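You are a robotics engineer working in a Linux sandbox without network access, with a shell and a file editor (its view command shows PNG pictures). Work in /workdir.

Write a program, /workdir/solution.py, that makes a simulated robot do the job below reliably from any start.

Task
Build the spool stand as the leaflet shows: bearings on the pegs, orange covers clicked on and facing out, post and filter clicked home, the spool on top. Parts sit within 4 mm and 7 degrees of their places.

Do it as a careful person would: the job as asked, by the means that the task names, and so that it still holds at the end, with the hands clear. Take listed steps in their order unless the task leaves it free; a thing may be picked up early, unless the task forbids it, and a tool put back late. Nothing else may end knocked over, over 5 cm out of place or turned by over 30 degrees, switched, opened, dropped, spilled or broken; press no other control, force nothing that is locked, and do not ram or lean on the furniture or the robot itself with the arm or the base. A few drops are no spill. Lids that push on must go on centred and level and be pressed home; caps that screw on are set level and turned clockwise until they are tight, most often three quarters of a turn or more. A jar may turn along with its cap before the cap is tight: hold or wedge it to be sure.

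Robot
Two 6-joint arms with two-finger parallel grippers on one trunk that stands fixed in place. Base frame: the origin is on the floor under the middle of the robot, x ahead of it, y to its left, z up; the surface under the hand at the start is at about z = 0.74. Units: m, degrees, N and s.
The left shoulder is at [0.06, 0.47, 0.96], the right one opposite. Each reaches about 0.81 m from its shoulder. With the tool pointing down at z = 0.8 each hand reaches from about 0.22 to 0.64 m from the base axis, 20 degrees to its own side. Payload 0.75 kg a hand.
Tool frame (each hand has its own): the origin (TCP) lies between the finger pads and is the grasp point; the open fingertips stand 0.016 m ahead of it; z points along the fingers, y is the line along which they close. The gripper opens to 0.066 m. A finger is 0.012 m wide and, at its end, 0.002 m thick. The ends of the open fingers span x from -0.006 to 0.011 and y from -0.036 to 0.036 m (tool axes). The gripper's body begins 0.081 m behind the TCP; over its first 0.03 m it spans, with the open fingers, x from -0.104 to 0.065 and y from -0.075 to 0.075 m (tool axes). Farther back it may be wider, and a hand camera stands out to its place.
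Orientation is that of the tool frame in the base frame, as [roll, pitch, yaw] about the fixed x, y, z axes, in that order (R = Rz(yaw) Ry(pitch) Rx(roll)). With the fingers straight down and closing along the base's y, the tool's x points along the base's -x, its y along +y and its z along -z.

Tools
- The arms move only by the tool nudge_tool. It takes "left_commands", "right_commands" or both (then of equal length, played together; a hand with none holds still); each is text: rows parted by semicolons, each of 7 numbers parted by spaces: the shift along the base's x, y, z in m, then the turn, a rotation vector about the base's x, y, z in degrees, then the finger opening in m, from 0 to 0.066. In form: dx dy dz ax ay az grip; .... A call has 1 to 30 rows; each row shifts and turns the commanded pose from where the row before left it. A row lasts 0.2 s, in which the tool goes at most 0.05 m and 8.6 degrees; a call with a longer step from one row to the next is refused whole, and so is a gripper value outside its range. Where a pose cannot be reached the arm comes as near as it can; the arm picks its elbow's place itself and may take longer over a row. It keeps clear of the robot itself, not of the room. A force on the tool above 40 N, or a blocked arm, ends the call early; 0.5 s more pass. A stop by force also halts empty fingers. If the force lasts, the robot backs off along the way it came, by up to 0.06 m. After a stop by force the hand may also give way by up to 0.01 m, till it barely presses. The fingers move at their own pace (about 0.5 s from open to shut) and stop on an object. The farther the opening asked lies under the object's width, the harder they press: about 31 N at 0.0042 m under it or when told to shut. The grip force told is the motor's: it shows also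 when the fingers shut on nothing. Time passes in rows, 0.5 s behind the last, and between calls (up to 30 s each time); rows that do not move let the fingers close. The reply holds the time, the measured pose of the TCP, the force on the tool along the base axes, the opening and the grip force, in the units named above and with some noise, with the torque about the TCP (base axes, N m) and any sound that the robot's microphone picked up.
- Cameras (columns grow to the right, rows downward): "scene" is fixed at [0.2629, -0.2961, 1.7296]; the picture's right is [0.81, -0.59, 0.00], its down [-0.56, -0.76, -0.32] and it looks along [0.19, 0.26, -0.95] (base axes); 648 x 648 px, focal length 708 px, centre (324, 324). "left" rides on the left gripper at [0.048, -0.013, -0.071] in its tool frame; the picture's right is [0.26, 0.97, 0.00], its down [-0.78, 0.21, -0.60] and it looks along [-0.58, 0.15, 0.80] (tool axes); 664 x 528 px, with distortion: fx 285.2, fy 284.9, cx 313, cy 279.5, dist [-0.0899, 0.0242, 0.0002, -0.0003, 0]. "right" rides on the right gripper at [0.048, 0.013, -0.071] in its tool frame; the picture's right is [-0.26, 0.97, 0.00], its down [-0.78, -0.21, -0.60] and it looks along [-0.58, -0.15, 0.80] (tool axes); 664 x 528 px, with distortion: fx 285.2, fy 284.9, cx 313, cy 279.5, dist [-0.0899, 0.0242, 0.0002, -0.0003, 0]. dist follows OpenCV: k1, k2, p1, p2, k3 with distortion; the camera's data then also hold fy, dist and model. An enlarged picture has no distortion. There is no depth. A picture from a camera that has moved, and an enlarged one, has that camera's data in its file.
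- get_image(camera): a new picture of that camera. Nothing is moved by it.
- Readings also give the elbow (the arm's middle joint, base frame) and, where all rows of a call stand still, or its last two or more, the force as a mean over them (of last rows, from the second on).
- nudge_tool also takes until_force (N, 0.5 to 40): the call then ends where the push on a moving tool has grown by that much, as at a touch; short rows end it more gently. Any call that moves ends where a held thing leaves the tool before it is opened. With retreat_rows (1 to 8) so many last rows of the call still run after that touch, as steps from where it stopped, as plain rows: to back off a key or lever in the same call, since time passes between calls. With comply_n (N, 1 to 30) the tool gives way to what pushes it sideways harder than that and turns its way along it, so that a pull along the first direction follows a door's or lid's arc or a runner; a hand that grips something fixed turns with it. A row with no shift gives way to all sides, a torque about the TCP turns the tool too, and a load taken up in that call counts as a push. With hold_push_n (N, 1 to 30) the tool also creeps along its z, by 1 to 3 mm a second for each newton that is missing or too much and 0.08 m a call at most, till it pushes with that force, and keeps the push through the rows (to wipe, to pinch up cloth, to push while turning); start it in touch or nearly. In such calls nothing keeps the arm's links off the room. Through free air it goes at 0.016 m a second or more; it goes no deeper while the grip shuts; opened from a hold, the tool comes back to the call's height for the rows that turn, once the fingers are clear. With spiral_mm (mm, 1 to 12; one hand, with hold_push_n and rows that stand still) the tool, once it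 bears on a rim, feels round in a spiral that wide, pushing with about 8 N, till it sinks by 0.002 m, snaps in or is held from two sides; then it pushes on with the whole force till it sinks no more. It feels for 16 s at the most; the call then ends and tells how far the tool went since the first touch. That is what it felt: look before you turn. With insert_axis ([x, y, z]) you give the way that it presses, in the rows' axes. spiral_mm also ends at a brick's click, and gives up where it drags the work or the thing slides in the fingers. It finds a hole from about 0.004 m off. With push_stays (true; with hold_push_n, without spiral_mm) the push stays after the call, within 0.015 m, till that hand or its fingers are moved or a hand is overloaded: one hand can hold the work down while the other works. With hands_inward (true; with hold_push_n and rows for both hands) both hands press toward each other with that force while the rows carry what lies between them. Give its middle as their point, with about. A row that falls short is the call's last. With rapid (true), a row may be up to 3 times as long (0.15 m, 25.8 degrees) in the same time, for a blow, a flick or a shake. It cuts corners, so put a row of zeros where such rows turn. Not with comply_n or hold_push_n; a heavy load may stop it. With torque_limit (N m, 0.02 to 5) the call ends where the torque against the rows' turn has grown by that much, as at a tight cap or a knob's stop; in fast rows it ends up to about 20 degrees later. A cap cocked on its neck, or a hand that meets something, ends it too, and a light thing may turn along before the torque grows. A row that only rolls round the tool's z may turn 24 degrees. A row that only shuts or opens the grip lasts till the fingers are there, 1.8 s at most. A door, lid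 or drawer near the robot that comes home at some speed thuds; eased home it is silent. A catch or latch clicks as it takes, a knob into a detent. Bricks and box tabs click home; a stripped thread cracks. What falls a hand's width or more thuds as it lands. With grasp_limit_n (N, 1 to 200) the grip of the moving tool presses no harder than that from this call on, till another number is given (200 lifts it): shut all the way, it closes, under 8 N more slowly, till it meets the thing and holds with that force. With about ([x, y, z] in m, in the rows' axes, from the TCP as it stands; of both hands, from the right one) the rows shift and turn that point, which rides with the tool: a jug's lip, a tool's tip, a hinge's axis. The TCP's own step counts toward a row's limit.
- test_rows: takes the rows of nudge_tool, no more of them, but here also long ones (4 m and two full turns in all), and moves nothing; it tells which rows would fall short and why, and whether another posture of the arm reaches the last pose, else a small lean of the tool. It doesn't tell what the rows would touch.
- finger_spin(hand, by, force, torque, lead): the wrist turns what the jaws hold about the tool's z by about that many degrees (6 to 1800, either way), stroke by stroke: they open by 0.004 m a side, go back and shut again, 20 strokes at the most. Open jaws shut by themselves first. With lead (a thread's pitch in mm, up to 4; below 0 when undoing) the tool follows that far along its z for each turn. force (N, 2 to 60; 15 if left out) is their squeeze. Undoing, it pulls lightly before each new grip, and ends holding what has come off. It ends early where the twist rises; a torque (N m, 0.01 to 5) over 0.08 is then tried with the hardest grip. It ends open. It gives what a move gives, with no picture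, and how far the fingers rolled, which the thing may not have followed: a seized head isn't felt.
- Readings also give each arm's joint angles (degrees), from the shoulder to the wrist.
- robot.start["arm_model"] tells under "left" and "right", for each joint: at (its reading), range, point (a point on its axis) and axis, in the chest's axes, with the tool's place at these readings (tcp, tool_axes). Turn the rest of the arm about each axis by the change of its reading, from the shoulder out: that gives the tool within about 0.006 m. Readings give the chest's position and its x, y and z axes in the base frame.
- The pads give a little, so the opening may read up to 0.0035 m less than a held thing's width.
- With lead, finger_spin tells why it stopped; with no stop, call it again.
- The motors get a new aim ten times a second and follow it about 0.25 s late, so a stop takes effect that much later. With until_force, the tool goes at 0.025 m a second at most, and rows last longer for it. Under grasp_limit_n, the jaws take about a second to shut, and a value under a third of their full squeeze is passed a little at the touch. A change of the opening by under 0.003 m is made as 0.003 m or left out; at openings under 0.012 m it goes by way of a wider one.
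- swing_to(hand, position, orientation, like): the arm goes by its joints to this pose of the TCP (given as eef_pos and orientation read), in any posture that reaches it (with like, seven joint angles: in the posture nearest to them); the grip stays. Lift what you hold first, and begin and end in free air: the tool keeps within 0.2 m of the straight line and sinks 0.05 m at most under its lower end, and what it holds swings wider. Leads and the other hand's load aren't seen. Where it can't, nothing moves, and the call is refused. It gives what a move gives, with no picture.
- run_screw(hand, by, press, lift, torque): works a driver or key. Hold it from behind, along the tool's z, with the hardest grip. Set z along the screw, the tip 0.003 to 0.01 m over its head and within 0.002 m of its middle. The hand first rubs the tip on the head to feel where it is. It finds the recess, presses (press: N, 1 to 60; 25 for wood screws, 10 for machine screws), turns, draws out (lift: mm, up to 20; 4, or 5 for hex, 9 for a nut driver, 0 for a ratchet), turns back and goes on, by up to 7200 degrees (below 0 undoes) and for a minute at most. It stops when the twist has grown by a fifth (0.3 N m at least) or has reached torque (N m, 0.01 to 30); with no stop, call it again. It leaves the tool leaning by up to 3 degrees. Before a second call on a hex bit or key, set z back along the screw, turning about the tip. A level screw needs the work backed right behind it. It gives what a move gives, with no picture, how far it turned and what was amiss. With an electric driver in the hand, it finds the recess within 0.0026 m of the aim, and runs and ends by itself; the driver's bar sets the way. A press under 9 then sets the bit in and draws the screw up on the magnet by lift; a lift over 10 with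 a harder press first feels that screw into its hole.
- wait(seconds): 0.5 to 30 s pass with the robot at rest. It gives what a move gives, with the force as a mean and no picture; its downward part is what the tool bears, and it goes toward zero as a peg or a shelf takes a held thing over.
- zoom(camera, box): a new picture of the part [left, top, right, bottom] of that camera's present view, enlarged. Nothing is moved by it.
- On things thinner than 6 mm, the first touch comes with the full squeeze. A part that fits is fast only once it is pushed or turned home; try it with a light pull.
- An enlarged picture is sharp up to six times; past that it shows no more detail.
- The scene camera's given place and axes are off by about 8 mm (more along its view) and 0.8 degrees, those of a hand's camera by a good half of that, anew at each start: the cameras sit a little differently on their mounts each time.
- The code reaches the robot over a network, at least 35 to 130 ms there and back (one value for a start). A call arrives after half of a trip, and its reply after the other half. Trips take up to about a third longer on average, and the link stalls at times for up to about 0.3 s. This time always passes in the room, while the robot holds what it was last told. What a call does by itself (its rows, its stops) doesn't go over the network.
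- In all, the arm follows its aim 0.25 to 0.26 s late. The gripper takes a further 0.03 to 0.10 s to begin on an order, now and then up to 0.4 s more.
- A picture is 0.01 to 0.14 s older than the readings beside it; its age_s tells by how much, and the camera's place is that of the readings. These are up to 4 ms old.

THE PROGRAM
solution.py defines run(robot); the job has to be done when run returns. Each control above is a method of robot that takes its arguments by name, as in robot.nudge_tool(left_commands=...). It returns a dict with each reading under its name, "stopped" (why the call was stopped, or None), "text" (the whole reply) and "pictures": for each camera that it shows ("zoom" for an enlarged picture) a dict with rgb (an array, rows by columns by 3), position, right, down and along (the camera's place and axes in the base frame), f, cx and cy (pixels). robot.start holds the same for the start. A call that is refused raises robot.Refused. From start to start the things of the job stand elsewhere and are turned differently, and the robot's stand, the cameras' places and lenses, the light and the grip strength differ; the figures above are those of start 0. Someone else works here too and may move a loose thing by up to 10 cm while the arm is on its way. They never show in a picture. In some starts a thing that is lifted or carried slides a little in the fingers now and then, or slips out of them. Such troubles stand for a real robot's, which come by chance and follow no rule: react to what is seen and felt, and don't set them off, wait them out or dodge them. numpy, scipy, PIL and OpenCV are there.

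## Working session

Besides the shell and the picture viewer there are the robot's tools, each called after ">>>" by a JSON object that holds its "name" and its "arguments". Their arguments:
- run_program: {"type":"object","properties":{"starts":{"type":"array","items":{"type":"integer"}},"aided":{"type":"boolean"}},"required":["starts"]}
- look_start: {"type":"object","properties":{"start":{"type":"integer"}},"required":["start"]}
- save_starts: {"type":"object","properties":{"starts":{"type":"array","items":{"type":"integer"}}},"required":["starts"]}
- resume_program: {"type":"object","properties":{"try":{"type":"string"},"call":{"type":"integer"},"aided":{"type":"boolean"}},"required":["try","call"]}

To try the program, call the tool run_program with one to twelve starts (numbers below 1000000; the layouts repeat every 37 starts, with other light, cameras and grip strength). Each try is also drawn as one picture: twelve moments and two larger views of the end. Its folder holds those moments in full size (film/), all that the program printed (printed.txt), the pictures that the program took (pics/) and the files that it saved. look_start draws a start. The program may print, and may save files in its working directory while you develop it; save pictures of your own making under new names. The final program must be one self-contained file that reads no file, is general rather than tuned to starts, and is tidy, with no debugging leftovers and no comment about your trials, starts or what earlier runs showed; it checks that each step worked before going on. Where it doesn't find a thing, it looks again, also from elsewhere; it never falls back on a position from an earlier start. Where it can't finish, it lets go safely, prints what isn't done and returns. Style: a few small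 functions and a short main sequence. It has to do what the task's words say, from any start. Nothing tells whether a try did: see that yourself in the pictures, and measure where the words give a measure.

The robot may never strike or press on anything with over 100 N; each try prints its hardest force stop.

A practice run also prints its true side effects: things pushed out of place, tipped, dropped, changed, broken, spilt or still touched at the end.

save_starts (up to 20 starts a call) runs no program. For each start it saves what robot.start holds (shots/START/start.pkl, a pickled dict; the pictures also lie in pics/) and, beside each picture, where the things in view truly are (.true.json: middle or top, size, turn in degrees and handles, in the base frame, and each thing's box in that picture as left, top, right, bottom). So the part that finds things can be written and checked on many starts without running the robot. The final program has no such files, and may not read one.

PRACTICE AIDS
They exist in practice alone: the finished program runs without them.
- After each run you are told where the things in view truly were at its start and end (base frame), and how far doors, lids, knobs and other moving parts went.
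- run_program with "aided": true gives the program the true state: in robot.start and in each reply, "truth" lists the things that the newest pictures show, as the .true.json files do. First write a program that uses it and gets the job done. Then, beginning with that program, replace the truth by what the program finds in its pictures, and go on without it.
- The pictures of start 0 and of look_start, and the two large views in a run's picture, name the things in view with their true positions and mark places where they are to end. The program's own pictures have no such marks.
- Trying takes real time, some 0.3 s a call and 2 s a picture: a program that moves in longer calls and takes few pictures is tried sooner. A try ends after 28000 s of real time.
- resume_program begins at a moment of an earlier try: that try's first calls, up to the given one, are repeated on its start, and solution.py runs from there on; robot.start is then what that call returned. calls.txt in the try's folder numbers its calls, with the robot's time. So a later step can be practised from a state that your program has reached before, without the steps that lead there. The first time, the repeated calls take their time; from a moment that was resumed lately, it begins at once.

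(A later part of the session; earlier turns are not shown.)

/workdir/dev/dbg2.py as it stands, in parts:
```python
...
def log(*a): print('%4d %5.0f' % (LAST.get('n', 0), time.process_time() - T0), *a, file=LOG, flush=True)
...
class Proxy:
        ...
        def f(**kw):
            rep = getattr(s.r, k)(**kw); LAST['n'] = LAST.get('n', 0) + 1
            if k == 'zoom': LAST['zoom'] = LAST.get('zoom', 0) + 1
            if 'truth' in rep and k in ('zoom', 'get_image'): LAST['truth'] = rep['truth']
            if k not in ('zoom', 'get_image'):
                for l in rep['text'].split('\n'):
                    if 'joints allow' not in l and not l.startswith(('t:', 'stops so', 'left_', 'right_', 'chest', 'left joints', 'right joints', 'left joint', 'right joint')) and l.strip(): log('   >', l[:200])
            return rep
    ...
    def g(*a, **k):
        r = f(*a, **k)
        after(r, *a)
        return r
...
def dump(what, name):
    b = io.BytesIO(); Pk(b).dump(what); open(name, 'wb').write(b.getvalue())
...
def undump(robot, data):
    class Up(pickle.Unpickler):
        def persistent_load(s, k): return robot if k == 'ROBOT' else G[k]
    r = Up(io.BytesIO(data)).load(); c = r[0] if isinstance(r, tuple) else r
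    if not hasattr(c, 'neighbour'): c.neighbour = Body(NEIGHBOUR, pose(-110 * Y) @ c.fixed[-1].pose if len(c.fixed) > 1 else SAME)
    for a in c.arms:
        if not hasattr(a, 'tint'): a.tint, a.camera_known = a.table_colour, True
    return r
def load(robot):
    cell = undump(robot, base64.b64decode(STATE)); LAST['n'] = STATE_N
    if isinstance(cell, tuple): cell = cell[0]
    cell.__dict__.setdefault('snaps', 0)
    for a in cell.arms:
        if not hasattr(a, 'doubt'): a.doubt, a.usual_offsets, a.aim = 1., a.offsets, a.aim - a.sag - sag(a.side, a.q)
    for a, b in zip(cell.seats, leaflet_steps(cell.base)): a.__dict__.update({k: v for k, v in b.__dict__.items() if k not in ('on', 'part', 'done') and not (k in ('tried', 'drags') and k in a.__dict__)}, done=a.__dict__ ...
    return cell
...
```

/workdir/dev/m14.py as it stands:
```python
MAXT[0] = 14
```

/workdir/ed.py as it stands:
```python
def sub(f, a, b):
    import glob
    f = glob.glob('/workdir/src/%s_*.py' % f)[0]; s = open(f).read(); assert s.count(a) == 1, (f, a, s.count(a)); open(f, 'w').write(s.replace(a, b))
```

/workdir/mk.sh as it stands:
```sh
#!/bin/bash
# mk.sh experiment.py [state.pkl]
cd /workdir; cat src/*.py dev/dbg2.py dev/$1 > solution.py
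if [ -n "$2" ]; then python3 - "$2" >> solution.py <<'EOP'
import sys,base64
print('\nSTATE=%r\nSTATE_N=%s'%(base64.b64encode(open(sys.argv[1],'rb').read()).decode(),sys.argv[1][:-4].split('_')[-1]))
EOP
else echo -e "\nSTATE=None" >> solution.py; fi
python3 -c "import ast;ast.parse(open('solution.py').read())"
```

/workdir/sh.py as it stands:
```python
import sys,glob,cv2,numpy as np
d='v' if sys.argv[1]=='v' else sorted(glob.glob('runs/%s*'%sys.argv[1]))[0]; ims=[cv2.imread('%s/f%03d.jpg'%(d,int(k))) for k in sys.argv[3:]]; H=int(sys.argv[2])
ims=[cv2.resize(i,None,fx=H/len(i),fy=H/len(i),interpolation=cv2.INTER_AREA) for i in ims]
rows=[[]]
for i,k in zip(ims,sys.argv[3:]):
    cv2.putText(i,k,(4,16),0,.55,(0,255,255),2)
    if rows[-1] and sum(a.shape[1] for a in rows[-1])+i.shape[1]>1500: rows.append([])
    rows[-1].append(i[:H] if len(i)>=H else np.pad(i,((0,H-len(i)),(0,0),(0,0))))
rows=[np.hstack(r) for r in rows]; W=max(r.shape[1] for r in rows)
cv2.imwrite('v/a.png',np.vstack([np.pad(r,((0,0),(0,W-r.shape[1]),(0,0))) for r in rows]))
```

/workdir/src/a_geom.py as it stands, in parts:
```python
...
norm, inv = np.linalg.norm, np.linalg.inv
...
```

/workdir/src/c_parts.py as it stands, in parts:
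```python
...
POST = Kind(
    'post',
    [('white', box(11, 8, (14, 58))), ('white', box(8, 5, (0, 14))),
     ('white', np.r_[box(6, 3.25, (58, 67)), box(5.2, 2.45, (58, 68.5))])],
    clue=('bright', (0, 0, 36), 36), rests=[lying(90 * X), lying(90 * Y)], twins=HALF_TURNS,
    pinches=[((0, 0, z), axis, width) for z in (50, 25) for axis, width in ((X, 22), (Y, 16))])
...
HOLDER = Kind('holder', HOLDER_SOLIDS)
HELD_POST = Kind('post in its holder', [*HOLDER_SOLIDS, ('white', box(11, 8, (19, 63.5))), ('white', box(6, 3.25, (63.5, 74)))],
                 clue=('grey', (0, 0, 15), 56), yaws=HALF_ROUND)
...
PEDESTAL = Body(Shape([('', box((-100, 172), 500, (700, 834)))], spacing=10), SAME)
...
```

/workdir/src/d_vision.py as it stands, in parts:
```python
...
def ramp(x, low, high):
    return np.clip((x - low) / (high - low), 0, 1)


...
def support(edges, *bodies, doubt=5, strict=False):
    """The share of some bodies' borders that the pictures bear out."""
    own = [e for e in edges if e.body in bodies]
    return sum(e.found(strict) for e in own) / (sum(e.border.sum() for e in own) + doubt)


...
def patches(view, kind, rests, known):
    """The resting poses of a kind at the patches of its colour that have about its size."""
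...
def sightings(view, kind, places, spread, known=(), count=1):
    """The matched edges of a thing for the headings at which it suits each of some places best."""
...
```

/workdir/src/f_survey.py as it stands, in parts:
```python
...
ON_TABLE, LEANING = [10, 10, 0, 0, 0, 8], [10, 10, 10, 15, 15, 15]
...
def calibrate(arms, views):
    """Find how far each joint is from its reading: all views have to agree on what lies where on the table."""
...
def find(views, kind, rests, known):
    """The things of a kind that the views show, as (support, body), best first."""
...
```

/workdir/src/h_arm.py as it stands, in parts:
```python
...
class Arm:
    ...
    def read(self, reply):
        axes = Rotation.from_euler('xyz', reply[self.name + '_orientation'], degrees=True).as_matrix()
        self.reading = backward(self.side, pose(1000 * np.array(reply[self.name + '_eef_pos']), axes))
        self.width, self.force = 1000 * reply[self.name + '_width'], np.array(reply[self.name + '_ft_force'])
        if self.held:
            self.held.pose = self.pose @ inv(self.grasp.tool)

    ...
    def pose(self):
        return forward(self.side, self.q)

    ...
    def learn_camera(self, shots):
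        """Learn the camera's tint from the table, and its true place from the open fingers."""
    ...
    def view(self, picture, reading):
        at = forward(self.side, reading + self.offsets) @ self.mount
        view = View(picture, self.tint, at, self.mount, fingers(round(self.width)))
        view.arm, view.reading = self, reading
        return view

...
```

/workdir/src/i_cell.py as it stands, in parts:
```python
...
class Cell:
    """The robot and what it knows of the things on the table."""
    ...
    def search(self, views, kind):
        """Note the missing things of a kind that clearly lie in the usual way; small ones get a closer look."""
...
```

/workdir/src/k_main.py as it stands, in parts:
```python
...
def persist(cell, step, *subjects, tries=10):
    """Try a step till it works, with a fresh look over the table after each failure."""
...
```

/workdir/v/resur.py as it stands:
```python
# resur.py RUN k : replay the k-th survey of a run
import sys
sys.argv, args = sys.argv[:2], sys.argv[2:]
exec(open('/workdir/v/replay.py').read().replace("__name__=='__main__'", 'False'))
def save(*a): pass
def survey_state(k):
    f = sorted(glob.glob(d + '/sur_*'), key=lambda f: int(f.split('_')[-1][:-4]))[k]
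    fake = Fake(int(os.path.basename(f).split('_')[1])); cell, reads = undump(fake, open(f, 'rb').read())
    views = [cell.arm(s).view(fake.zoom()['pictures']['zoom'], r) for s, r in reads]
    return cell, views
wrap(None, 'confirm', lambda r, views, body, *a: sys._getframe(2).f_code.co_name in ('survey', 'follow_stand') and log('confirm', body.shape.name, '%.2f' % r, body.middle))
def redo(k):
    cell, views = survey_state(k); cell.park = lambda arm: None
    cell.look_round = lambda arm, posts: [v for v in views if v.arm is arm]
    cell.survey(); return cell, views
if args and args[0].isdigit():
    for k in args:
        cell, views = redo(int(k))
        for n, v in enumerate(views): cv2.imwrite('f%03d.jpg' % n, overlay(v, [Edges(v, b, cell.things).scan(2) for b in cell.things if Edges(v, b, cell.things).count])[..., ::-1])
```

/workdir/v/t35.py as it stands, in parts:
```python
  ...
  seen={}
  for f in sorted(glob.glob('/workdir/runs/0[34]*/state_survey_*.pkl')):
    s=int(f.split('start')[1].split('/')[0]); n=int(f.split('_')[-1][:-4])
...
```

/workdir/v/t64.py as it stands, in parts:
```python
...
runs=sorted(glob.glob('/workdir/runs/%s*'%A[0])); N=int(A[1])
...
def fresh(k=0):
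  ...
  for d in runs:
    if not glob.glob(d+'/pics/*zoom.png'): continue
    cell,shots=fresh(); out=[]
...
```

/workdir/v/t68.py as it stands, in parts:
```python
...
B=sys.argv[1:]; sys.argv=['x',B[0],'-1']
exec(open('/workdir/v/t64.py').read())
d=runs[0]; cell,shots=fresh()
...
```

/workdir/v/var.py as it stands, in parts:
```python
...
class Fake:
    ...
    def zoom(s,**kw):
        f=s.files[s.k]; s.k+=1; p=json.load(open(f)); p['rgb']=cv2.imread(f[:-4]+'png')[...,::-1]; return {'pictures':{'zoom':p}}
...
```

View /workdir/v/a.png

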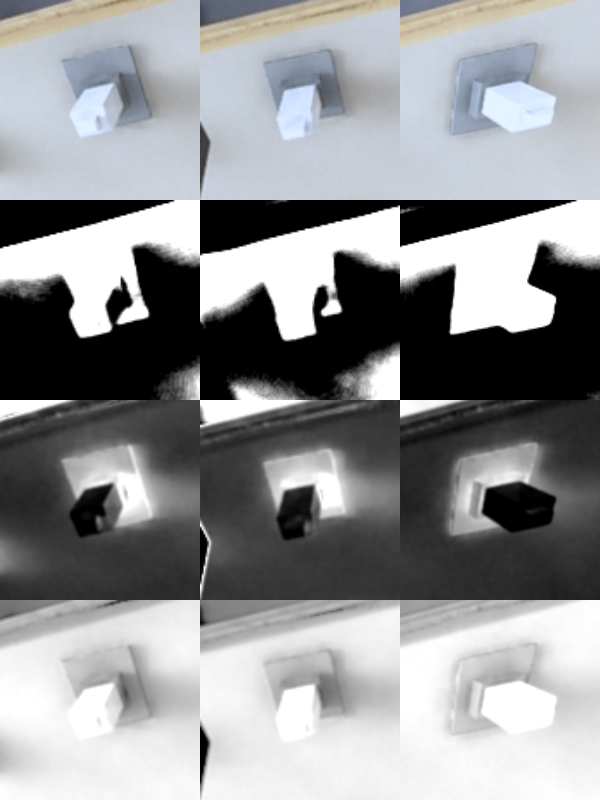

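```bash
cd /workdir && cat > v/t69.py <<'EOF'
import sys
B=sys.argv[1:]; sys.argv=['x',B[0],'-1']
exec(open('/workdir/v/t64.py').read())
import io
def prepared():
    cell,shots=fresh(); f='/workdir/v/cal_%s.pkl'%d[-12:]
    if not os.path.exists(f):
        for arm in cell.arms: arm.learn_camera(shots[arm.side])
        views=[arm.view(*s) for arm in cell.arms for s in shots[arm.side]]; calibrate(cell.arms,views)
        pickle.dump(([(a.tint,a.mount,a.offsets) for a in cell.arms],[v.pose for v in views]),open(f,'wb'))
    A_,P_=pickle.load(open(f,'rb'))
    for a,x in zip(cell.arms,A_): a.tint,a.mount,a.offsets=x
    views=[arm.view(*s) for arm in cell.arms for s in shots[arm.side]]
    for v,p in zip(views,P_): v.pose=p
    last=undump(None,open(sorted(glob.glob(d+'/state_survey_*'),key=lambda f:int(f.split('_')[-1][:-4]))[d.endswith('171')],'rb').read())
    return cell,views,last.things
if len(B)>1:
  for d in runs[int(B[1])::2]:
    if not glob.glob(d+'/pics/*zoom.png'): continue
    LOG=io.StringIO(); cell,views,things=prepared()
    P=next(b for b in things if b.shape is HOLDER).pose[:3,3]; known=[b for b in things if b.shape not in (HOLDER,POST)]+[PEDESTAL]; out=[]
    for clue in [('grey',(0,0,15),56),('bright',(0,0,50),34)]:
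        HELD_POST.clue=clue; t=time.process_time()
        per=[max([0]+[support([e],e.body) for e in sightings(v,HELD_POST,(g for g in patches(v,HELD_POST,HELD_POST.rests,known) if norm(g[0][:3,3]-P)<70),ON_TABLE,known) if norm(e.body.pose[:3,3]-P)<5]) for v in views]
        r=find(views,HELD_POST,HELD_POST.rests,known)
        out+=['|',clue[0],' '.join('%2.0f'%(100*p) for p in per if p),'=>',*['%.2f%s'%(s,'*'*int(norm(b.pose[:3,3]-P)<5)) for s,b in r[:2]],'%.0fs'%(time.process_time()-t)]
    print(d[-12:],*out,flush=True)
EOF
export OMP_NUM_THREADS=1 OPENBLAS_NUM_THREADS=1; python3 v/t69.py 05 0 > v/o0.txt 2>&1 & python3 v/t69.py 05 1 > v/o1.txt 2>&1; wait; cat v/o0.txt v/o1.txt
```

```text
053_start149 | grey 56 90 57 => 0.68* 0.22 8s | bright 88 90 89 => 0.68* 0.21 8s
054_start153 | grey 86 76 => 0.67* 0.16 6s | bright 86 76 => 0.66* 0.16 8s
054_start157 | grey 85 75 => 0.67* 0.18 8s | bright 85 86 56 => 0.67* 0.22 10s
054_start161 | grey 84 80 88 => 0.67* 0.18 7s | bright 84 80 88 => 0.67* 0.21 7s
054_start165 | grey 85 86 => 0.66* 7s | bright 85 86 => 0.66* 0.29 8s
055_start152 | grey 54 84 86 => 0.68* 0.19 8s | bright 85 84 86 => 0.68* 0.20 7s
055_start156 | grey 89 88 84 => 0.66* 0.19 8s | bright 89 88 84 => 0.66* 0.19 10s
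055_start160 | grey 89 88 49 => 0.68* 0.17 7s | bright 89 88 73 => 0.68* 0.23 8s
056_start168 | grey 79 54 70 => 0.62* 0.16 7s | bright 79 54 70 => 0.62* 0.15 7s
056_start170 | grey 63 74 76 => 0.65* 0.15 6s | bright 88 73 76 => 0.65* 0.16 7s
056_start172 | grey 66 57 84 => 0.67* 0.27 9s | bright 66 84 => 0.67* 0.27 10s
056_start174 | grey 91 76 => 0.62* 6s | bright 91 76 => 0.62* 0.20 8s
053_start151 | grey 84 76 90 => 0.62* 0.18 10s | bright 84 90 => 0.62* 0.20 10s
054_start155 | grey 87 91 88 => 0.70* 0.23 7s | bright 87 58 88 => 0.70* 0.30 10s
054_start159 | grey 88 80 84 => 0.67* 0.15 8s | bright 88 84 => 0.67* 0.20 7s
054_start163 | grey 83 57 => 0.63* 0.20 8s | bright 83 84 79 => 0.63* 0.20 7s
055_start150 | grey 86 83 => 0.59* 0.25 10s | bright 78 84 => 0.59* 0.24 10s
055_start154 | grey 87 93 90 => 0.70* 0.20 8s | bright 87 93 90 => 0.70* 0.26 9s
055_start158 | grey 89 => 0.68* 0.30 7s | bright 89 90 89 => 0.68* 0.30 10s
055_start162 | grey 88 78 => 0.62* 0.22 9s | bright 88 78 => 0.62* 0.34 9s
056_start169 | grey 62 91 74 => 0.61* 0.16 8s | bright 62 75 => 0.61* 0.15 7s
056_start171 | grey  => 0.17 0.15 8s | bright 87 85 85 => 0.68* 0.22 7s
056_start173 | grey 53 => 0.44* 0.21 7s | bright 52 82 => 0.65* 0.23 8s
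```

```bash
cd /workdir && cat > _e.py <<'EOF'
from ed import sub
sub('c', "clue=('grey', (0, 0, 15), 56)", "clue=('bright', (0, 0, 50), 34)")
sub('d', " 'grey': (250, 45, 0.025),", "")
sub('d', """        if colour == 'grey':
            rgb = rgb / (cv2.medianBlur(np.uint8(np.clip(rgb, 0, 1.7) * 150), 121) / 150 + 0.01)
""", "")
sub('d', "lit = ramp(self.soft.max(2), 0.25, 0.4)", "lit = ramp(rgb.max(2), 0.25, 0.4)")
EOF
python3 _e.py; grep -n "grey" src/*.py
cat > dev/m17.py <<'EOF'
def experiment(robot):
    cell = Cell(robot); persist(cell, take_stock, tries=2)
EOF
cat > sv.sh <<'EOF'
#!/bin/bash
python3 - "$1" <<'EOP'
import sys,glob,re
for d in sorted(glob.glob('/workdir/runs/%s_*'%sys.argv[1])):
    text=open(d+'/log.txt').read(); first=text.split('SURVEY')[0]; out=[]
    f=[float(x) for x in re.findall(r'fin (\d\.\d\d)',first)]
    out.append('fin %.2f %.2f'%(max(f[:5]),max(f[5:10])))
    for l in first.split('\n'):
        m=re.search(r'find (\w+)',l)
        if m:
            n={'frame':2,'cover':2,'bearing':4}.get(m[1],1); s=re.findall(r'(\d\.\d\d)\[',l)+['0.00']*5
            r=re.findall(r'recognise %s.*-> (\d\.\d\d)'%m[1],first)
            out.append('%s %s/%s%s'%(m[1][:3],s[n-1][2:],s[n][2:],'(%s)'%min(r)[2:] if r else ''))
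    print(d[-12:],*out,text.count('TROUBLE'))
EOP
EOF
chmod +x sv.sh; ./mk.sh m17.py; cp -r src old/src_i7
```

```text
(no output)
```

>>> {"name": "run_program", "arguments": {"starts": [185,187,189,191,193,208,210], "aided": true}}

```text
start 185: the program ran to its end; ended at 126 s after 49 calls; force stops 0; side effects: none; picture: runs/057_start185/film.png
truly, at the start (base frame, m): stand base middle [0.531, -0.173, 0.756], turned -180.0 degrees; roller frame middle [0.403, -0.016, 0.75], turned -68.0 degrees; ball bearing middle [0.494, 0.247, 0.755], turned -96.0 degrees; ball bearing middle [0.489, 0.196, 0.755], turned -96.0 degrees; roller frame middle [0.367, 0.158, 0.75], turned -85.0 degrees; ball bearing middle [0.484, 0.144, 0.755], turned -96.0 degrees; ball bearing middle [0.479, 0.092, 0.755], turned -96.0 degrees; small spool middle [0.506, -0.36, 0.817], turned 8.0 degrees; frame cover middle [0.36, 0.328, 0.744], turned -129.0 degrees; frame cover middle [0.581, 0.099, 0.744], turned -58.0 degrees; guide post middle [0.276, -0.291, 0.78], turned -121.0 degrees; dust filter middle [0.352, -0.311, 0.751], turned 4.0 degrees; post holder middle [0.276, -0.291, 0.749], turned -121.0 degrees; bearing rack middle [0.486, 0.17, 0.748], turned -96.0 degrees; spool chock middle [0.506, -0.36, 0.75], turned -82.0 degrees
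truly, at the end (base frame, m): stand base middle [0.531, -0.173, 0.756], turned -180.0 degrees; roller frame middle [0.403, -0.016, 0.75], turned -68.0 degrees; ball bearing middle [0.494, 0.247, 0.755], turned -96.0 degrees; ball bearing middle [0.489, 0.196, 0.755], turned -96.0 degrees; roller frame middle [0.367, 0.158, 0.75], turned -85.0 degrees; ball bearing middle [0.484, 0.144, 0.755], turned -96.0 degrees; ball bearing middle [0.479, 0.092, 0.755], turned -96.0 degrees; small spool middle [0.506, -0.36, 0.817], turned 8.0 degrees; frame cover middle [0.36, 0.328, 0.744], turned -129.0 degrees; frame cover middle [0.581, 0.099, 0.744], turned -58.0 degrees; guide post middle [0.276, -0.291, 0.78], turned -121.0 degrees; dust filter middle [0.352, -0.311, 0.751], turned 4.0 degrees; post holder middle [0.276, -0.291, 0.749], turned -121.0 degrees; spool chock middle [0.506, -0.36, 0.75], turned -82.0 degrees; red tape gun middle [0.414, 0.549, 0.769], turned 10.0 degrees; bearing rack middle [0.486, 0.17, 0.748], turned -96.0 degrees

start 187: the program ran to its end; ended at 126 s after 49 calls; force stops 0; side effects: none; picture: runs/057_start187/film.png
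truly, at the start (base frame, m): stand base middle [0.514, -0.238, 0.756], turned 97.0 degrees; roller frame middle [0.574, -0.04, 0.75], turned 105.0 degrees; ball bearing middle [0.419, 0.12, 0.755], turned -86.0 degrees; ball bearing middle [0.423, 0.069, 0.755], turned -86.0 degrees; roller frame middle [0.461, 0.246, 0.75], turned -86.0 degrees; ball bearing middle [0.427, 0.017, 0.755], turned -86.0 degrees; ball bearing middle [0.431, -0.035, 0.755], turned -86.0 degrees; small spool middle [0.575, -0.397, 0.817], turned -18.0 degrees; frame cover middle [0.338, -0.242, 0.744], turned -30.0 degrees; frame cover middle [0.325, 0.073, 0.744], turned -92.0 degrees; guide post middle [0.34, -0.359, 0.78], turned -127.0 degrees; dust filter middle [0.394, -0.517, 0.751], turned 115.0 degrees; post holder middle [0.34, -0.359, 0.749], turned -127.0 degrees; bearing rack middle [0.425, 0.043, 0.748], turned -86.0 degrees; spool chock middle [0.575, -0.397, 0.75], turned -108.0 degrees
truly, at the end (base frame, m): stand base middle [0.514, -0.238, 0.756], turned 97.0 degrees; roller frame middle [0.574, -0.04, 0.75], turned 105.0 degrees; ball bearing middle [0.419, 0.12, 0.755], turned -86.0 degrees; ball bearing middle [0.423, 0.069, 0.755], turned -86.0 degrees; roller frame middle [0.461, 0.246, 0.75], turned -86.0 degrees; ball bearing middle [0.427, 0.017, 0.755], turned -86.0 degrees; ball bearing middle [0.431, -0.035, 0.755], turned -86.0 degrees; small spool middle [0.575, -0.397, 0.817], turned -18.0 degrees; frame cover middle [0.338, -0.242, 0.744], turned -30.0 degrees; frame cover middle [0.325, 0.073, 0.744], turned -92.0 degrees; guide post middle [0.34, -0.359, 0.78], turned -127.0 degrees; dust filter middle [0.394, -0.517, 0.751], turned 115.0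 degrees; post holder middle [0.34, -0.359, 0.749], turned -127.0 degrees; red tape gun middle [0.464, 0.449, 0.769], turned 10.0 degrees; spool chock middle [0.575, -0.397, 0.75], turned -108.0 degrees; brown carton right bottom flap middle [0.338, 0.655, 0.744], turned to -0.0 degrees (shut 90.0, open 0.0)
truly, parts that move: brown carton right bottom flap turns from 90 (shut) to 0 (open) degrees: -0 at the start, -0 to -0 on the way, -0 at the end; brown carton back bottom flap turns from 90 (shut) to 0 (open) degrees: 0 at the start, 0 to 0 on the way, 0 at the end; brown carton right wall turns from 90 (shut) to 0 (open) degrees: 2 at the start, 2 to 2 on the way, 2 at the end

start 189: the program ran to its end; ended at 124 s after 47 calls; force stops 0; side effects: none; picture: runs/057_start189/film.png
truly, at the start (base frame, m): stand base middle [0.475, -0.204, 0.756], turned 149.0 degrees; roller frame middle [0.56, 0.026, 0.75], turned -13.0 degrees; ball bearing middle [0.416, 0.127, 0.755], turned -110.0 degrees; ball bearing middle [0.398, 0.078, 0.755], turned -110.0 degrees; roller frame middle [0.473, 0.243, 0.75], turned -131.0 degrees; ball bearing middle [0.38, 0.03, 0.755], turned -110.0 degrees; ball bearing middle [0.362, -0.019, 0.755], turned -110.0 degrees; small spool middle [0.386, -0.484, 0.817], turned -36.0 degrees; frame cover middle [0.246, -0.159, 0.744], turned -84.0 degrees; frame cover middle [0.244, 0.121, 0.744], turned 89.0 degrees; guide post middle [0.289, -0.339, 0.78], turned -74.0 degrees; dust filter middle [0.32, -0.183, 0.751], turned -169.0 degrees; post holder middle [0.289, -0.339, 0.749], turned -74.0 degrees; bearing rack middle [0.389, 0.054, 0.748], turned -110.0 degrees; spool chock middle [0.386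, -0.484, 0.75], turned -126.0 degrees
truly, at the end (base frame, m): stand base middle [0.475, -0.204, 0.756], turned 149.0 degrees; roller frame middle [0.56, 0.026, 0.75], turned -13.0 degrees; ball bearing middle [0.416, 0.127, 0.755], turned -110.0 degrees; ball bearing middle [0.398, 0.078, 0.755], turned -110.0 degrees; roller frame middle [0.473, 0.243, 0.75], turned -131.0 degrees; ball bearing middle [0.38, 0.03, 0.755], turned -110.0 degrees; ball bearing middle [0.362, -0.019, 0.755], turned -110.0 degrees; small spool middle [0.386, -0.484, 0.817], turned -36.0 degrees; frame cover middle [0.246, -0.159, 0.744], turned -84.0 degrees; frame cover middle [0.244, 0.121, 0.744], turned 89.0 degrees; guide post middle [0.289, -0.339, 0.78], turned -74.0 degrees; dust filter middle [0.32, -0.183, 0.751], turned -169.0 degrees; post holder middle [0.289, -0.339, 0.749], turned -74.0 degrees; spool chock middle [0.386, -0.484, 0.75], turned -126.0 degrees; red tape gun middle [0.414, 0.449, 0.769], turned 10.0 degrees; brown carton right bottom flap middle [0.287, 0.655, 0.744], turned to -0.0 degrees (shut 90.0, open 0.0)
truly, parts that move: brown carton right bottom flap turns from 90 (shut) to 0 (open) degrees: -0 at the start, -0 to -0 on the way, -0 at the end

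start 191: the program ran to its end; ended at 138 s after 48 calls; force stops 0; side effects: none; picture: runs/057_start191/film.png
truly, at the start (base frame, m): stand base middle [0.507, -0.273, 0.756], turned 17.0 degrees; roller frame middle [0.421, -0.062, 0.75], turned -85.0 degrees; ball bearing middle [0.52, 0.055, 0.755], turned -76.0 degrees; ball bearing middle [0.532, 0.005, 0.755], turned -76.0 degrees; roller frame middle [0.3, 0.152, 0.75], turned -144.0 degrees; ball bearing middle [0.544, -0.046, 0.755], turned -76.0 degrees; ball bearing middle [0.557, -0.096, 0.755], turned -76.0 degrees; small spool middle [0.513, -0.479, 0.817], turned 19.0 degrees; frame cover middle [0.299, -0.204, 0.744], turned 55.0 degrees; frame cover middle [0.341, -0.047, 0.744], turned 81.0 degrees; guide post middle [0.373, -0.45, 0.78], turned -80.0 degrees; dust filter middle [0.286, -0.326, 0.751], turned -61.0 degrees; bearing rack middle [0.538, -0.02, 0.748], turned -76.0 degrees; post holder middle [0.373, -0.45, 0.749], turned -80.0 degrees; spool chock middle [0.513, -0.479, 0.75], turned -71.0 degrees; leaflet middle [0.773, -0.212, 0.873], turned -89.0 degrees
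truly, at the end (base frame, m): stand base middle [0.507, -0.273, 0.756], turned 17.0 degrees; roller frame middle [0.421, -0.062, 0.75], turned -85.0 degrees; ball bearing middle [0.52, 0.055, 0.755], turned -76.0 degrees; ball bearing middle [0.532, 0.005, 0.755], turned -76.0 degrees; roller frame middle [0.3, 0.152, 0.75], turned -144.0 degrees; ball bearing middle [0.544, -0.046, 0.755], turned -76.0 degrees; ball bearing middle [0.557, -0.096, 0.755], turned -76.0 degrees; small spool middle [0.513, -0.479, 0.817], turned 19.0 degrees; frame cover middle [0.299, -0.204, 0.744], turned 55.0 degrees; frame cover middle [0.341, -0.047, 0.744], turned 81.0 degrees; guide post middle [0.373, -0.45, 0.78], turned -80.0 degrees; dust filter middle [0.286, -0.326, 0.751], turned -61.0 degrees; post holder middle [0.373, -0.45, 0.749], turned -80.0 degrees; red tape gun middle [0.414, 0.399, 0.769], turned 10.0 degrees; spool chock middle [0.513, -0.479, 0.75], turned -71.0 degrees; brown carton right wall middle [0.37, 0.605, 0.744], turned to 2.0 degrees (shut 90.0, open 0.0)
truly, parts that move: brown carton right wall turns from 90 (shut) to 0 (open) degrees: 2 at the start, 2 to 2 on the way, 2 at the end; brown carton back wall turns from 90 (shut) to 0 (open) degrees: 178 at the start, 178 to 178 on the way, 178 at the end; brown carton right bottom flap turns from 90 (shut) to 0 (open) degrees: -0 at the start, -0 to -0 on the way, -0 at the end

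start 193: the program ran to its end; ended at 138 s after 48 calls; force stops 0; side effects: none; picture: runs/057_start193/film.png
truly, at the start (base frame, m): stand base middle [0.494, -0.167, 0.756], turned 33.0 degrees; roller frame middle [0.575, 0.083, 0.75], turned 80.0 degrees; ball bearing middle [0.508, 0.146, 0.755], turned -90.0 degrees; ball bearing middle [0.508, 0.094, 0.755], turned -90.0 degrees; roller frame middle [0.391, 0.022, 0.75], turned 157.0 degrees; ball bearing middle [0.508, 0.042, 0.755], turned -90.0 degrees; ball bearing middle [0.507, -0.01, 0.755], turned -90.0 degrees; small spool middle [0.368, -0.418, 0.817], turned 16.0 degrees; frame cover middle [0.437, 0.192, 0.744], turned -98.0 degrees; frame cover middle [0.297, 0.063, 0.744], turned 85.0 degrees; guide post middle [0.315, -0.278, 0.78], turned -87.0 degrees; dust filter middle [0.287, -0.168, 0.751], turned -148.0 degrees; post holder middle [0.315, -0.278, 0.749], turned -87.0 degrees; spool chock middle [0.368, -0.418, 0.75], turned -74.0 degrees; bearing rack middle [0.508, 0.068, 0.748], turned -90.0 degrees; leaflet middle [0.755, -0.144, 0.873], turned -96.0 degrees
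truly, at the end (base frame, m): stand base middle [0.494, -0.167, 0.756], turned 33.0 degrees; roller frame middle [0.575, 0.083, 0.75], turned 80.0 degrees; ball bearing middle [0.508, 0.146, 0.755], turned -90.0 degrees; ball bearing middle [0.508, 0.094, 0.755], turned -90.0 degrees; roller frame middle [0.391, 0.022, 0.75], turned 157.0 degrees; ball bearing middle [0.508, 0.042, 0.755], turned -90.0 degrees; ball bearing middle [0.507, -0.01, 0.755], turned -90.0 degrees; small spool middle [0.368, -0.418, 0.817], turned 16.0 degrees; frame cover middle [0.437, 0.192, 0.744], turned -98.0 degrees; frame cover middle [0.297, 0.063, 0.744], turned 85.0 degrees; guide post middle [0.315, -0.278, 0.78], turned -87.0 degrees; dust filter middle [0.287, -0.168, 0.751], turned -148.0 degrees; spool chock middle [0.368, -0.418, 0.75], turned -74.0 degrees; post holder middle [0.315, -0.278, 0.749], turned -87.0 degrees; red tape gun middle [0.414, 0.499, 0.769], turned 10.0 degrees; brown carton right bottom flap middle [0.288, 0.705, 0.744], turned to -0.0 degrees (shut 90.0, open 0.0)
truly, parts that move: brown carton right bottom flap turns from 90 (shut) to 0 (open) degrees: -0 at the start, -0 to -0 on the way, -0 at the end

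start 208: the program ran to its end; ended at 130 s after 46 calls; force stops 0; side effects: none; picture: runs/057_start208/film.png
truly, at the start (base frame, m): stand base middle [0.567, -0.162, 0.756], turned -12.0 degrees; roller frame middle [0.468, 0.049, 0.75], turned 177.0 degrees; ball bearing middle [0.583, 0.247, 0.755], turned -87.0 degrees; ball bearing middle [0.585, 0.195, 0.755], turned -87.0 degrees; roller frame middle [0.702, 0.154, 0.75], turned -89.0 degrees; ball bearing middle [0.587, 0.143, 0.755], turned -87.0 degrees; ball bearing middle [0.59, 0.091, 0.755], turned -87.0 degrees; small spool middle [0.513, -0.374, 0.817], turned -5.0 degrees; frame cover middle [0.403, -0.078, 0.744], turned 8.0 degrees; frame cover middle [0.41, 0.212, 0.744], turned -29.0 degrees; guide post middle [0.353, -0.211, 0.78], turned -91.0 degrees; dust filter middle [0.367, -0.344, 0.751], turned 34.0 degrees; post holder middle [0.353, -0.211, 0.749], turned -91.0 degrees; brown carton back bottom flap middle [0.384, 0.785, 0.751], turned to 0.0 degrees (shut 90.0, open 0.0); brown carton back wall middle [0.47, 0.785, 0.751], turned to 178.0 degrees (shut 90.0, open 0.0); brown carton front bottom flap middle [0.384, 0.925, 0.742], turned to 0.0 degrees (shut 90.0, open 0.0)
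truly, at the end (base frame, m): stand base middle [0.567, -0.162, 0.756], turned -12.0 degrees; roller frame middle [0.468, 0.049, 0.75], turned 177.0 degrees; ball bearing middle [0.583, 0.247, 0.755], turned -87.0 degrees; ball bearing middle [0.585, 0.195, 0.755], turned -87.0 degrees; roller frame middle [0.702, 0.154, 0.75], turned -89.0 degrees; ball bearing middle [0.587, 0.143, 0.755], turned -87.0 degrees; ball bearing middle [0.59, 0.091, 0.755], turned -87.0 degrees; small spool middle [0.513, -0.374, 0.817], turned -5.0 degrees; frame cover middle [0.403, -0.078, 0.744], turned 8.0 degrees; frame cover middle [0.41, 0.212, 0.744], turned -29.0 degrees; guide post middle [0.353, -0.211, 0.78], turned -91.0 degrees; dust filter middle [0.367, -0.344, 0.751], turned 34.0 degrees; post holder middle [0.353, -0.211, 0.749], turned -91.0 degrees; spool chock middle [0.513, -0.374, 0.75], turned -95.0 degrees; red tape gun middle [0.514, 0.549, 0.769], turned 10.0 degrees
truly, parts that move: brown carton back bottom flap turns from 90 (shut) to 0 (open) degrees: 0 at the start, 0 to 0 on the way, 0 at the end; brown carton back wall turns from 90 (shut) to 0 (open) degrees: 178 at the start, 178 to 178 on the way, 178 at the end; brown carton front bottom flap turns from 90 (shut) to 0 (open) degrees: 0 at the start, 0 to 0 on the way, 0 at the end

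start 210: the program ran to its end; ended at 143 s after 50 calls; force stops 0; side effects: none; picture: runs/057_start210/film.png
truly, at the start (base frame, m): stand base middle [0.546, -0.345, 0.756], turned 10.0 degrees; roller frame middle [0.353, -0.149, 0.75], turned -61.0 degrees; ball bearing middle [0.592, -0.026, 0.755], turned -80.0 degrees; ball bearing middle [0.601, -0.078, 0.755], turned -80.0 degrees; roller frame middle [0.398, 0.083, 0.75], turned 127.0 degrees; ball bearing middle [0.61, -0.129, 0.755], turned -80.0 degrees; ball bearing middle [0.619, -0.18, 0.755], turned -80.0 degrees; small spool middle [0.536, -0.547, 0.817], turned -23.0 degrees; frame cover middle [0.384, -0.056, 0.744], turned -3.0 degrees; frame cover middle [0.306, 0.045, 0.744], turned -97.0 degrees; guide post middle [0.392, -0.348, 0.78], turned -73.0 degrees; dust filter middle [0.344, -0.25, 0.751], turned 145.0 degrees; post holder middle [0.392, -0.348, 0.749], turned -73.0 degrees; spool chock middle [0.536, -0.547, 0.75], turned -113.0 degrees; bearing rack middle [0.606, -0.103, 0.748], turned -80.0 degrees; leaflet middle [0.828, -0.235, 0.873], turned -78.0 degrees
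truly, at the end (base frame, m): stand base middle [0.546, -0.345, 0.756], turned 10.0 degrees; roller frame middle [0.353, -0.149, 0.75], turned -61.0 degrees; ball bearing middle [0.592, -0.026, 0.755], turned -80.0 degrees; ball bearing middle [0.601, -0.078, 0.755], turned -80.0 degrees; roller frame middle [0.398, 0.083, 0.75], turned 127.0 degrees; ball bearing middle [0.61, -0.129, 0.755], turned -80.0 degrees; ball bearing middle [0.619, -0.18, 0.755], turned -80.0 degrees; small spool middle [0.536, -0.547, 0.817], turned -23.0 degrees; frame cover middle [0.384, -0.056, 0.744], turned -3.0 degrees; frame cover middle [0.306, 0.045, 0.744], turned -97.0 degrees; guide post middle [0.392, -0.348, 0.78], turned -73.0 degrees; dust filter middle [0.344, -0.25, 0.751], turned 145.0 degrees; post holder middle [0.392, -0.348, 0.749], turned -73.0 degrees; red tape gun middle [0.464, 0.349, 0.769], turned 10.0 degrees; brown carton right bottom flap middle [0.338, 0.555, 0.744], turned to -0.0 degrees (shut 90.0, open 0.0); brown carton back bottom flap middle [0.334, 0.585, 0.751], turned to 0.0 degrees (shut 90.0, open 0.0)
truly, parts that move: brown carton right bottom flap turns from 90 (shut) to 0 (open) degrees: -0 at the start, -0 to -0 on the way, -0 at the end; brown carton back bottom flap turns from 90 (shut) to 0 (open) degrees: 0 at the start, 0 to 0 on the way, 0 at the end; brown carton right wall turns from 90 (shut) to 0 (open) degrees: 2 at the start, 2 to 2 on the way, 2 at the end
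```

```bash
cd /workdir && ./sv.sh 057
```

```text
057_start185 fin 0.99 0.97 bas 78/39 spo 66/00 lea 57/28 rac 70/27 fra 68/00(78) cov 65/04(80) fil 59/00(72) bea 36/00(62) pos 67/29(73) 0
057_start187 fin 0.99 0.97 bas 71/34 spo 66/27 lea 52/27 rac 69/40 fra 78/00(81) cov 73/20(74) fil 62/00(71) bea 36/00(61) pos 62/23(74) 0
057_start189 fin 0.99 0.97 bas 75/23 spo 57/12 lea 54/27 rac 77/00 fra 76/00(84) cov 69/27(83) fil 67/00(71) bea 33/00(57) pos 67/16(72) 0
057_start191 fin 0.98 0.96 bas 76/24 spo 64/26 lea 60/29 rac 75/17 fra 76/00(81) cov 77/12(84) fil 70/00(71) bea 36/00(44) pos 68/19(77) 0
057_start193 fin 0.98 0.98 bas 76/23 spo 63/11 lea 56/23 rac 72/00 fra 72/00(81) cov 80/01(88) fil 69/00(71) bea 39/00(66) pos 66/00(70) 0
057_start208 fin 0.99 0.97 bas 78/31 spo 63/13 lea 59/56 rac 74/32 fra 77/00(82) cov 79/13(87) fil 61/00(66) bea 39/00(53) pos 69/27(71) 0
057_start210 fin 0.99 0.98 bas 78/28 spo 59/00 lea 55/20 rac 75/56 fra 72/00(81) cov 78/21(87) fil 65/00(74) bea 38/00(60) pos 62/23(72) 0
```

```bash
cd /workdir && grep -h -A1 "recognise bearing\|find leaf" runs/057_start191/log.txt runs/057_start208/log.txt | cut -c1-150; n=$(grep -h -A1 "recognise bearing" runs/057_start191/log.txt | grep -o "f0[0-9]*" | sed 's/f0*//'); python3 sh.py 057_start191 330 $n
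```

```text
  24    40   find leaflet 1 0.60[ 784. -211.  872.] 0.29[786. -87. 872.] 0.26[ 794. -101.  872.]
  24    43   find rack 1 0.75[548. -21. 746.] 0.17[487. 389. 746.] 0.15[546. 390. 746.] 0.11[331. 395. 746.]
--
  39    66   recognise bearing [541.   3. 756.] -> 0.65 [541.   4. 756.] up [ 0. -0.  1.] x [0.9 0.4]
  39    66   fit f016 close bea 0.86
--
  41    67   recognise bearing [566. -97. 756.] -> 0.44 [566. -98. 756.] up [ 0. -0.  1.] x [0.6 0.8]
  41    67   fit f017 close bea 0.65
--
  43    67   recognise bearing [553. -47. 756.] -> 0.64 [553. -47. 756.] up [-0. -0.  1.] x [-0.6  0.8]
  43    67   fit f018 close bea 0.60
--
  46    68   recognise bearing [529.  55. 756.] -> 0.61 [529.  55. 756.] up [-0. -0.  1.] x [-0.6  0.8]
  46    68   fit f019 close bea 0.39
--
  24    34   find leaflet 1 0.59[ 896. -150.  872.] 0.56[ 880. -149.  872.]
  24    37   find rack 1 0.74[597. 175. 746.] 0.32[287. -69. 746.] 0.31[284. 139. 746.] 0.30[286. -24. 746.] 0.27[285.  27. 746.]
--
  38    62   recognise bearing [601.  96. 756.] -> 0.56 [600.  96. 756.] up [ 0. -0.  1.] x [0.1 1. ]
  38    62   fit f016 close bea 0.30
--
  40    63   recognise bearing [598. 149. 756.] -> 0.53 [598. 149. 756.] up [ 0. -0.  1.] x [0.6 0.8]
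  40    63   fit f017 close bea 0.34
--
  42    63   recognise bearing [592. 255. 755.] -> 0.55 [592. 255. 756.] up [0. 0. 1.] x [ 1.  -0.2]
  42    63   fit f018 close bea 0.56
--
  44    64   recognise bearing [595. 202. 755.] -> 0.54 [595. 202. 756.] up [0. 0. 1.] x [1.  0.1]
  44    64   fit f019 close bea 0.50
```

View /workdir/v/a.png

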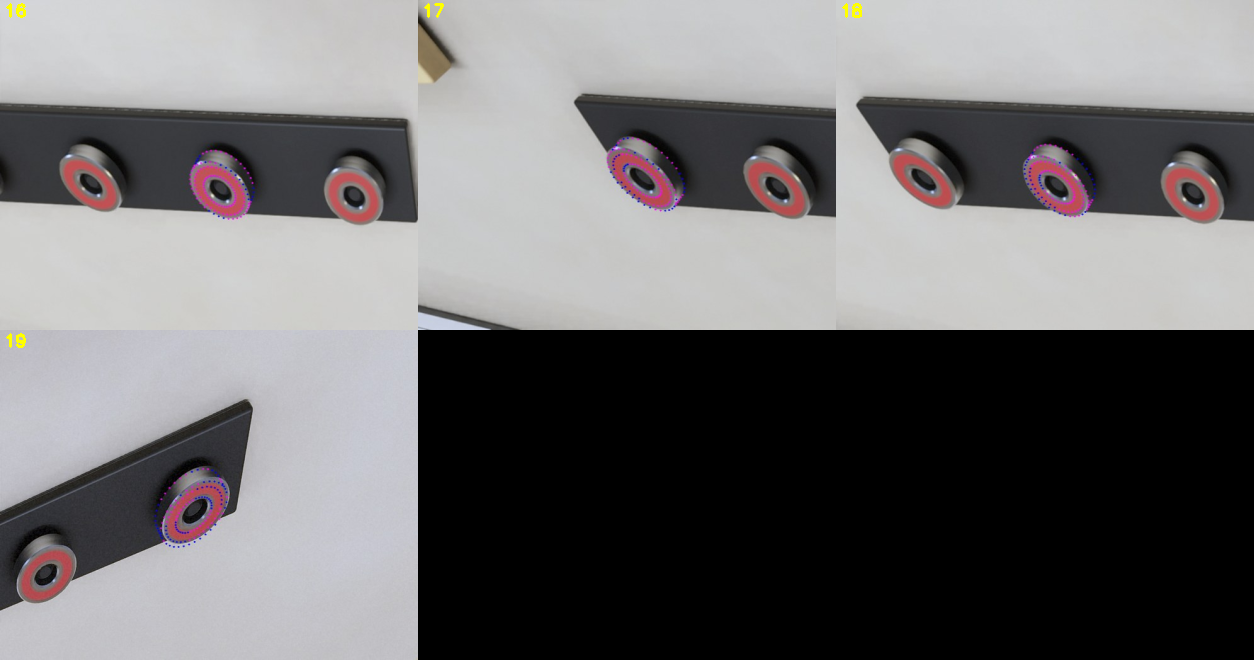

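```bash
cd /workdir && ./mk.sh m14.py; rm -rf runs/053_*/obs_* runs/054_*/obs_*
```

```text
(no output)
```

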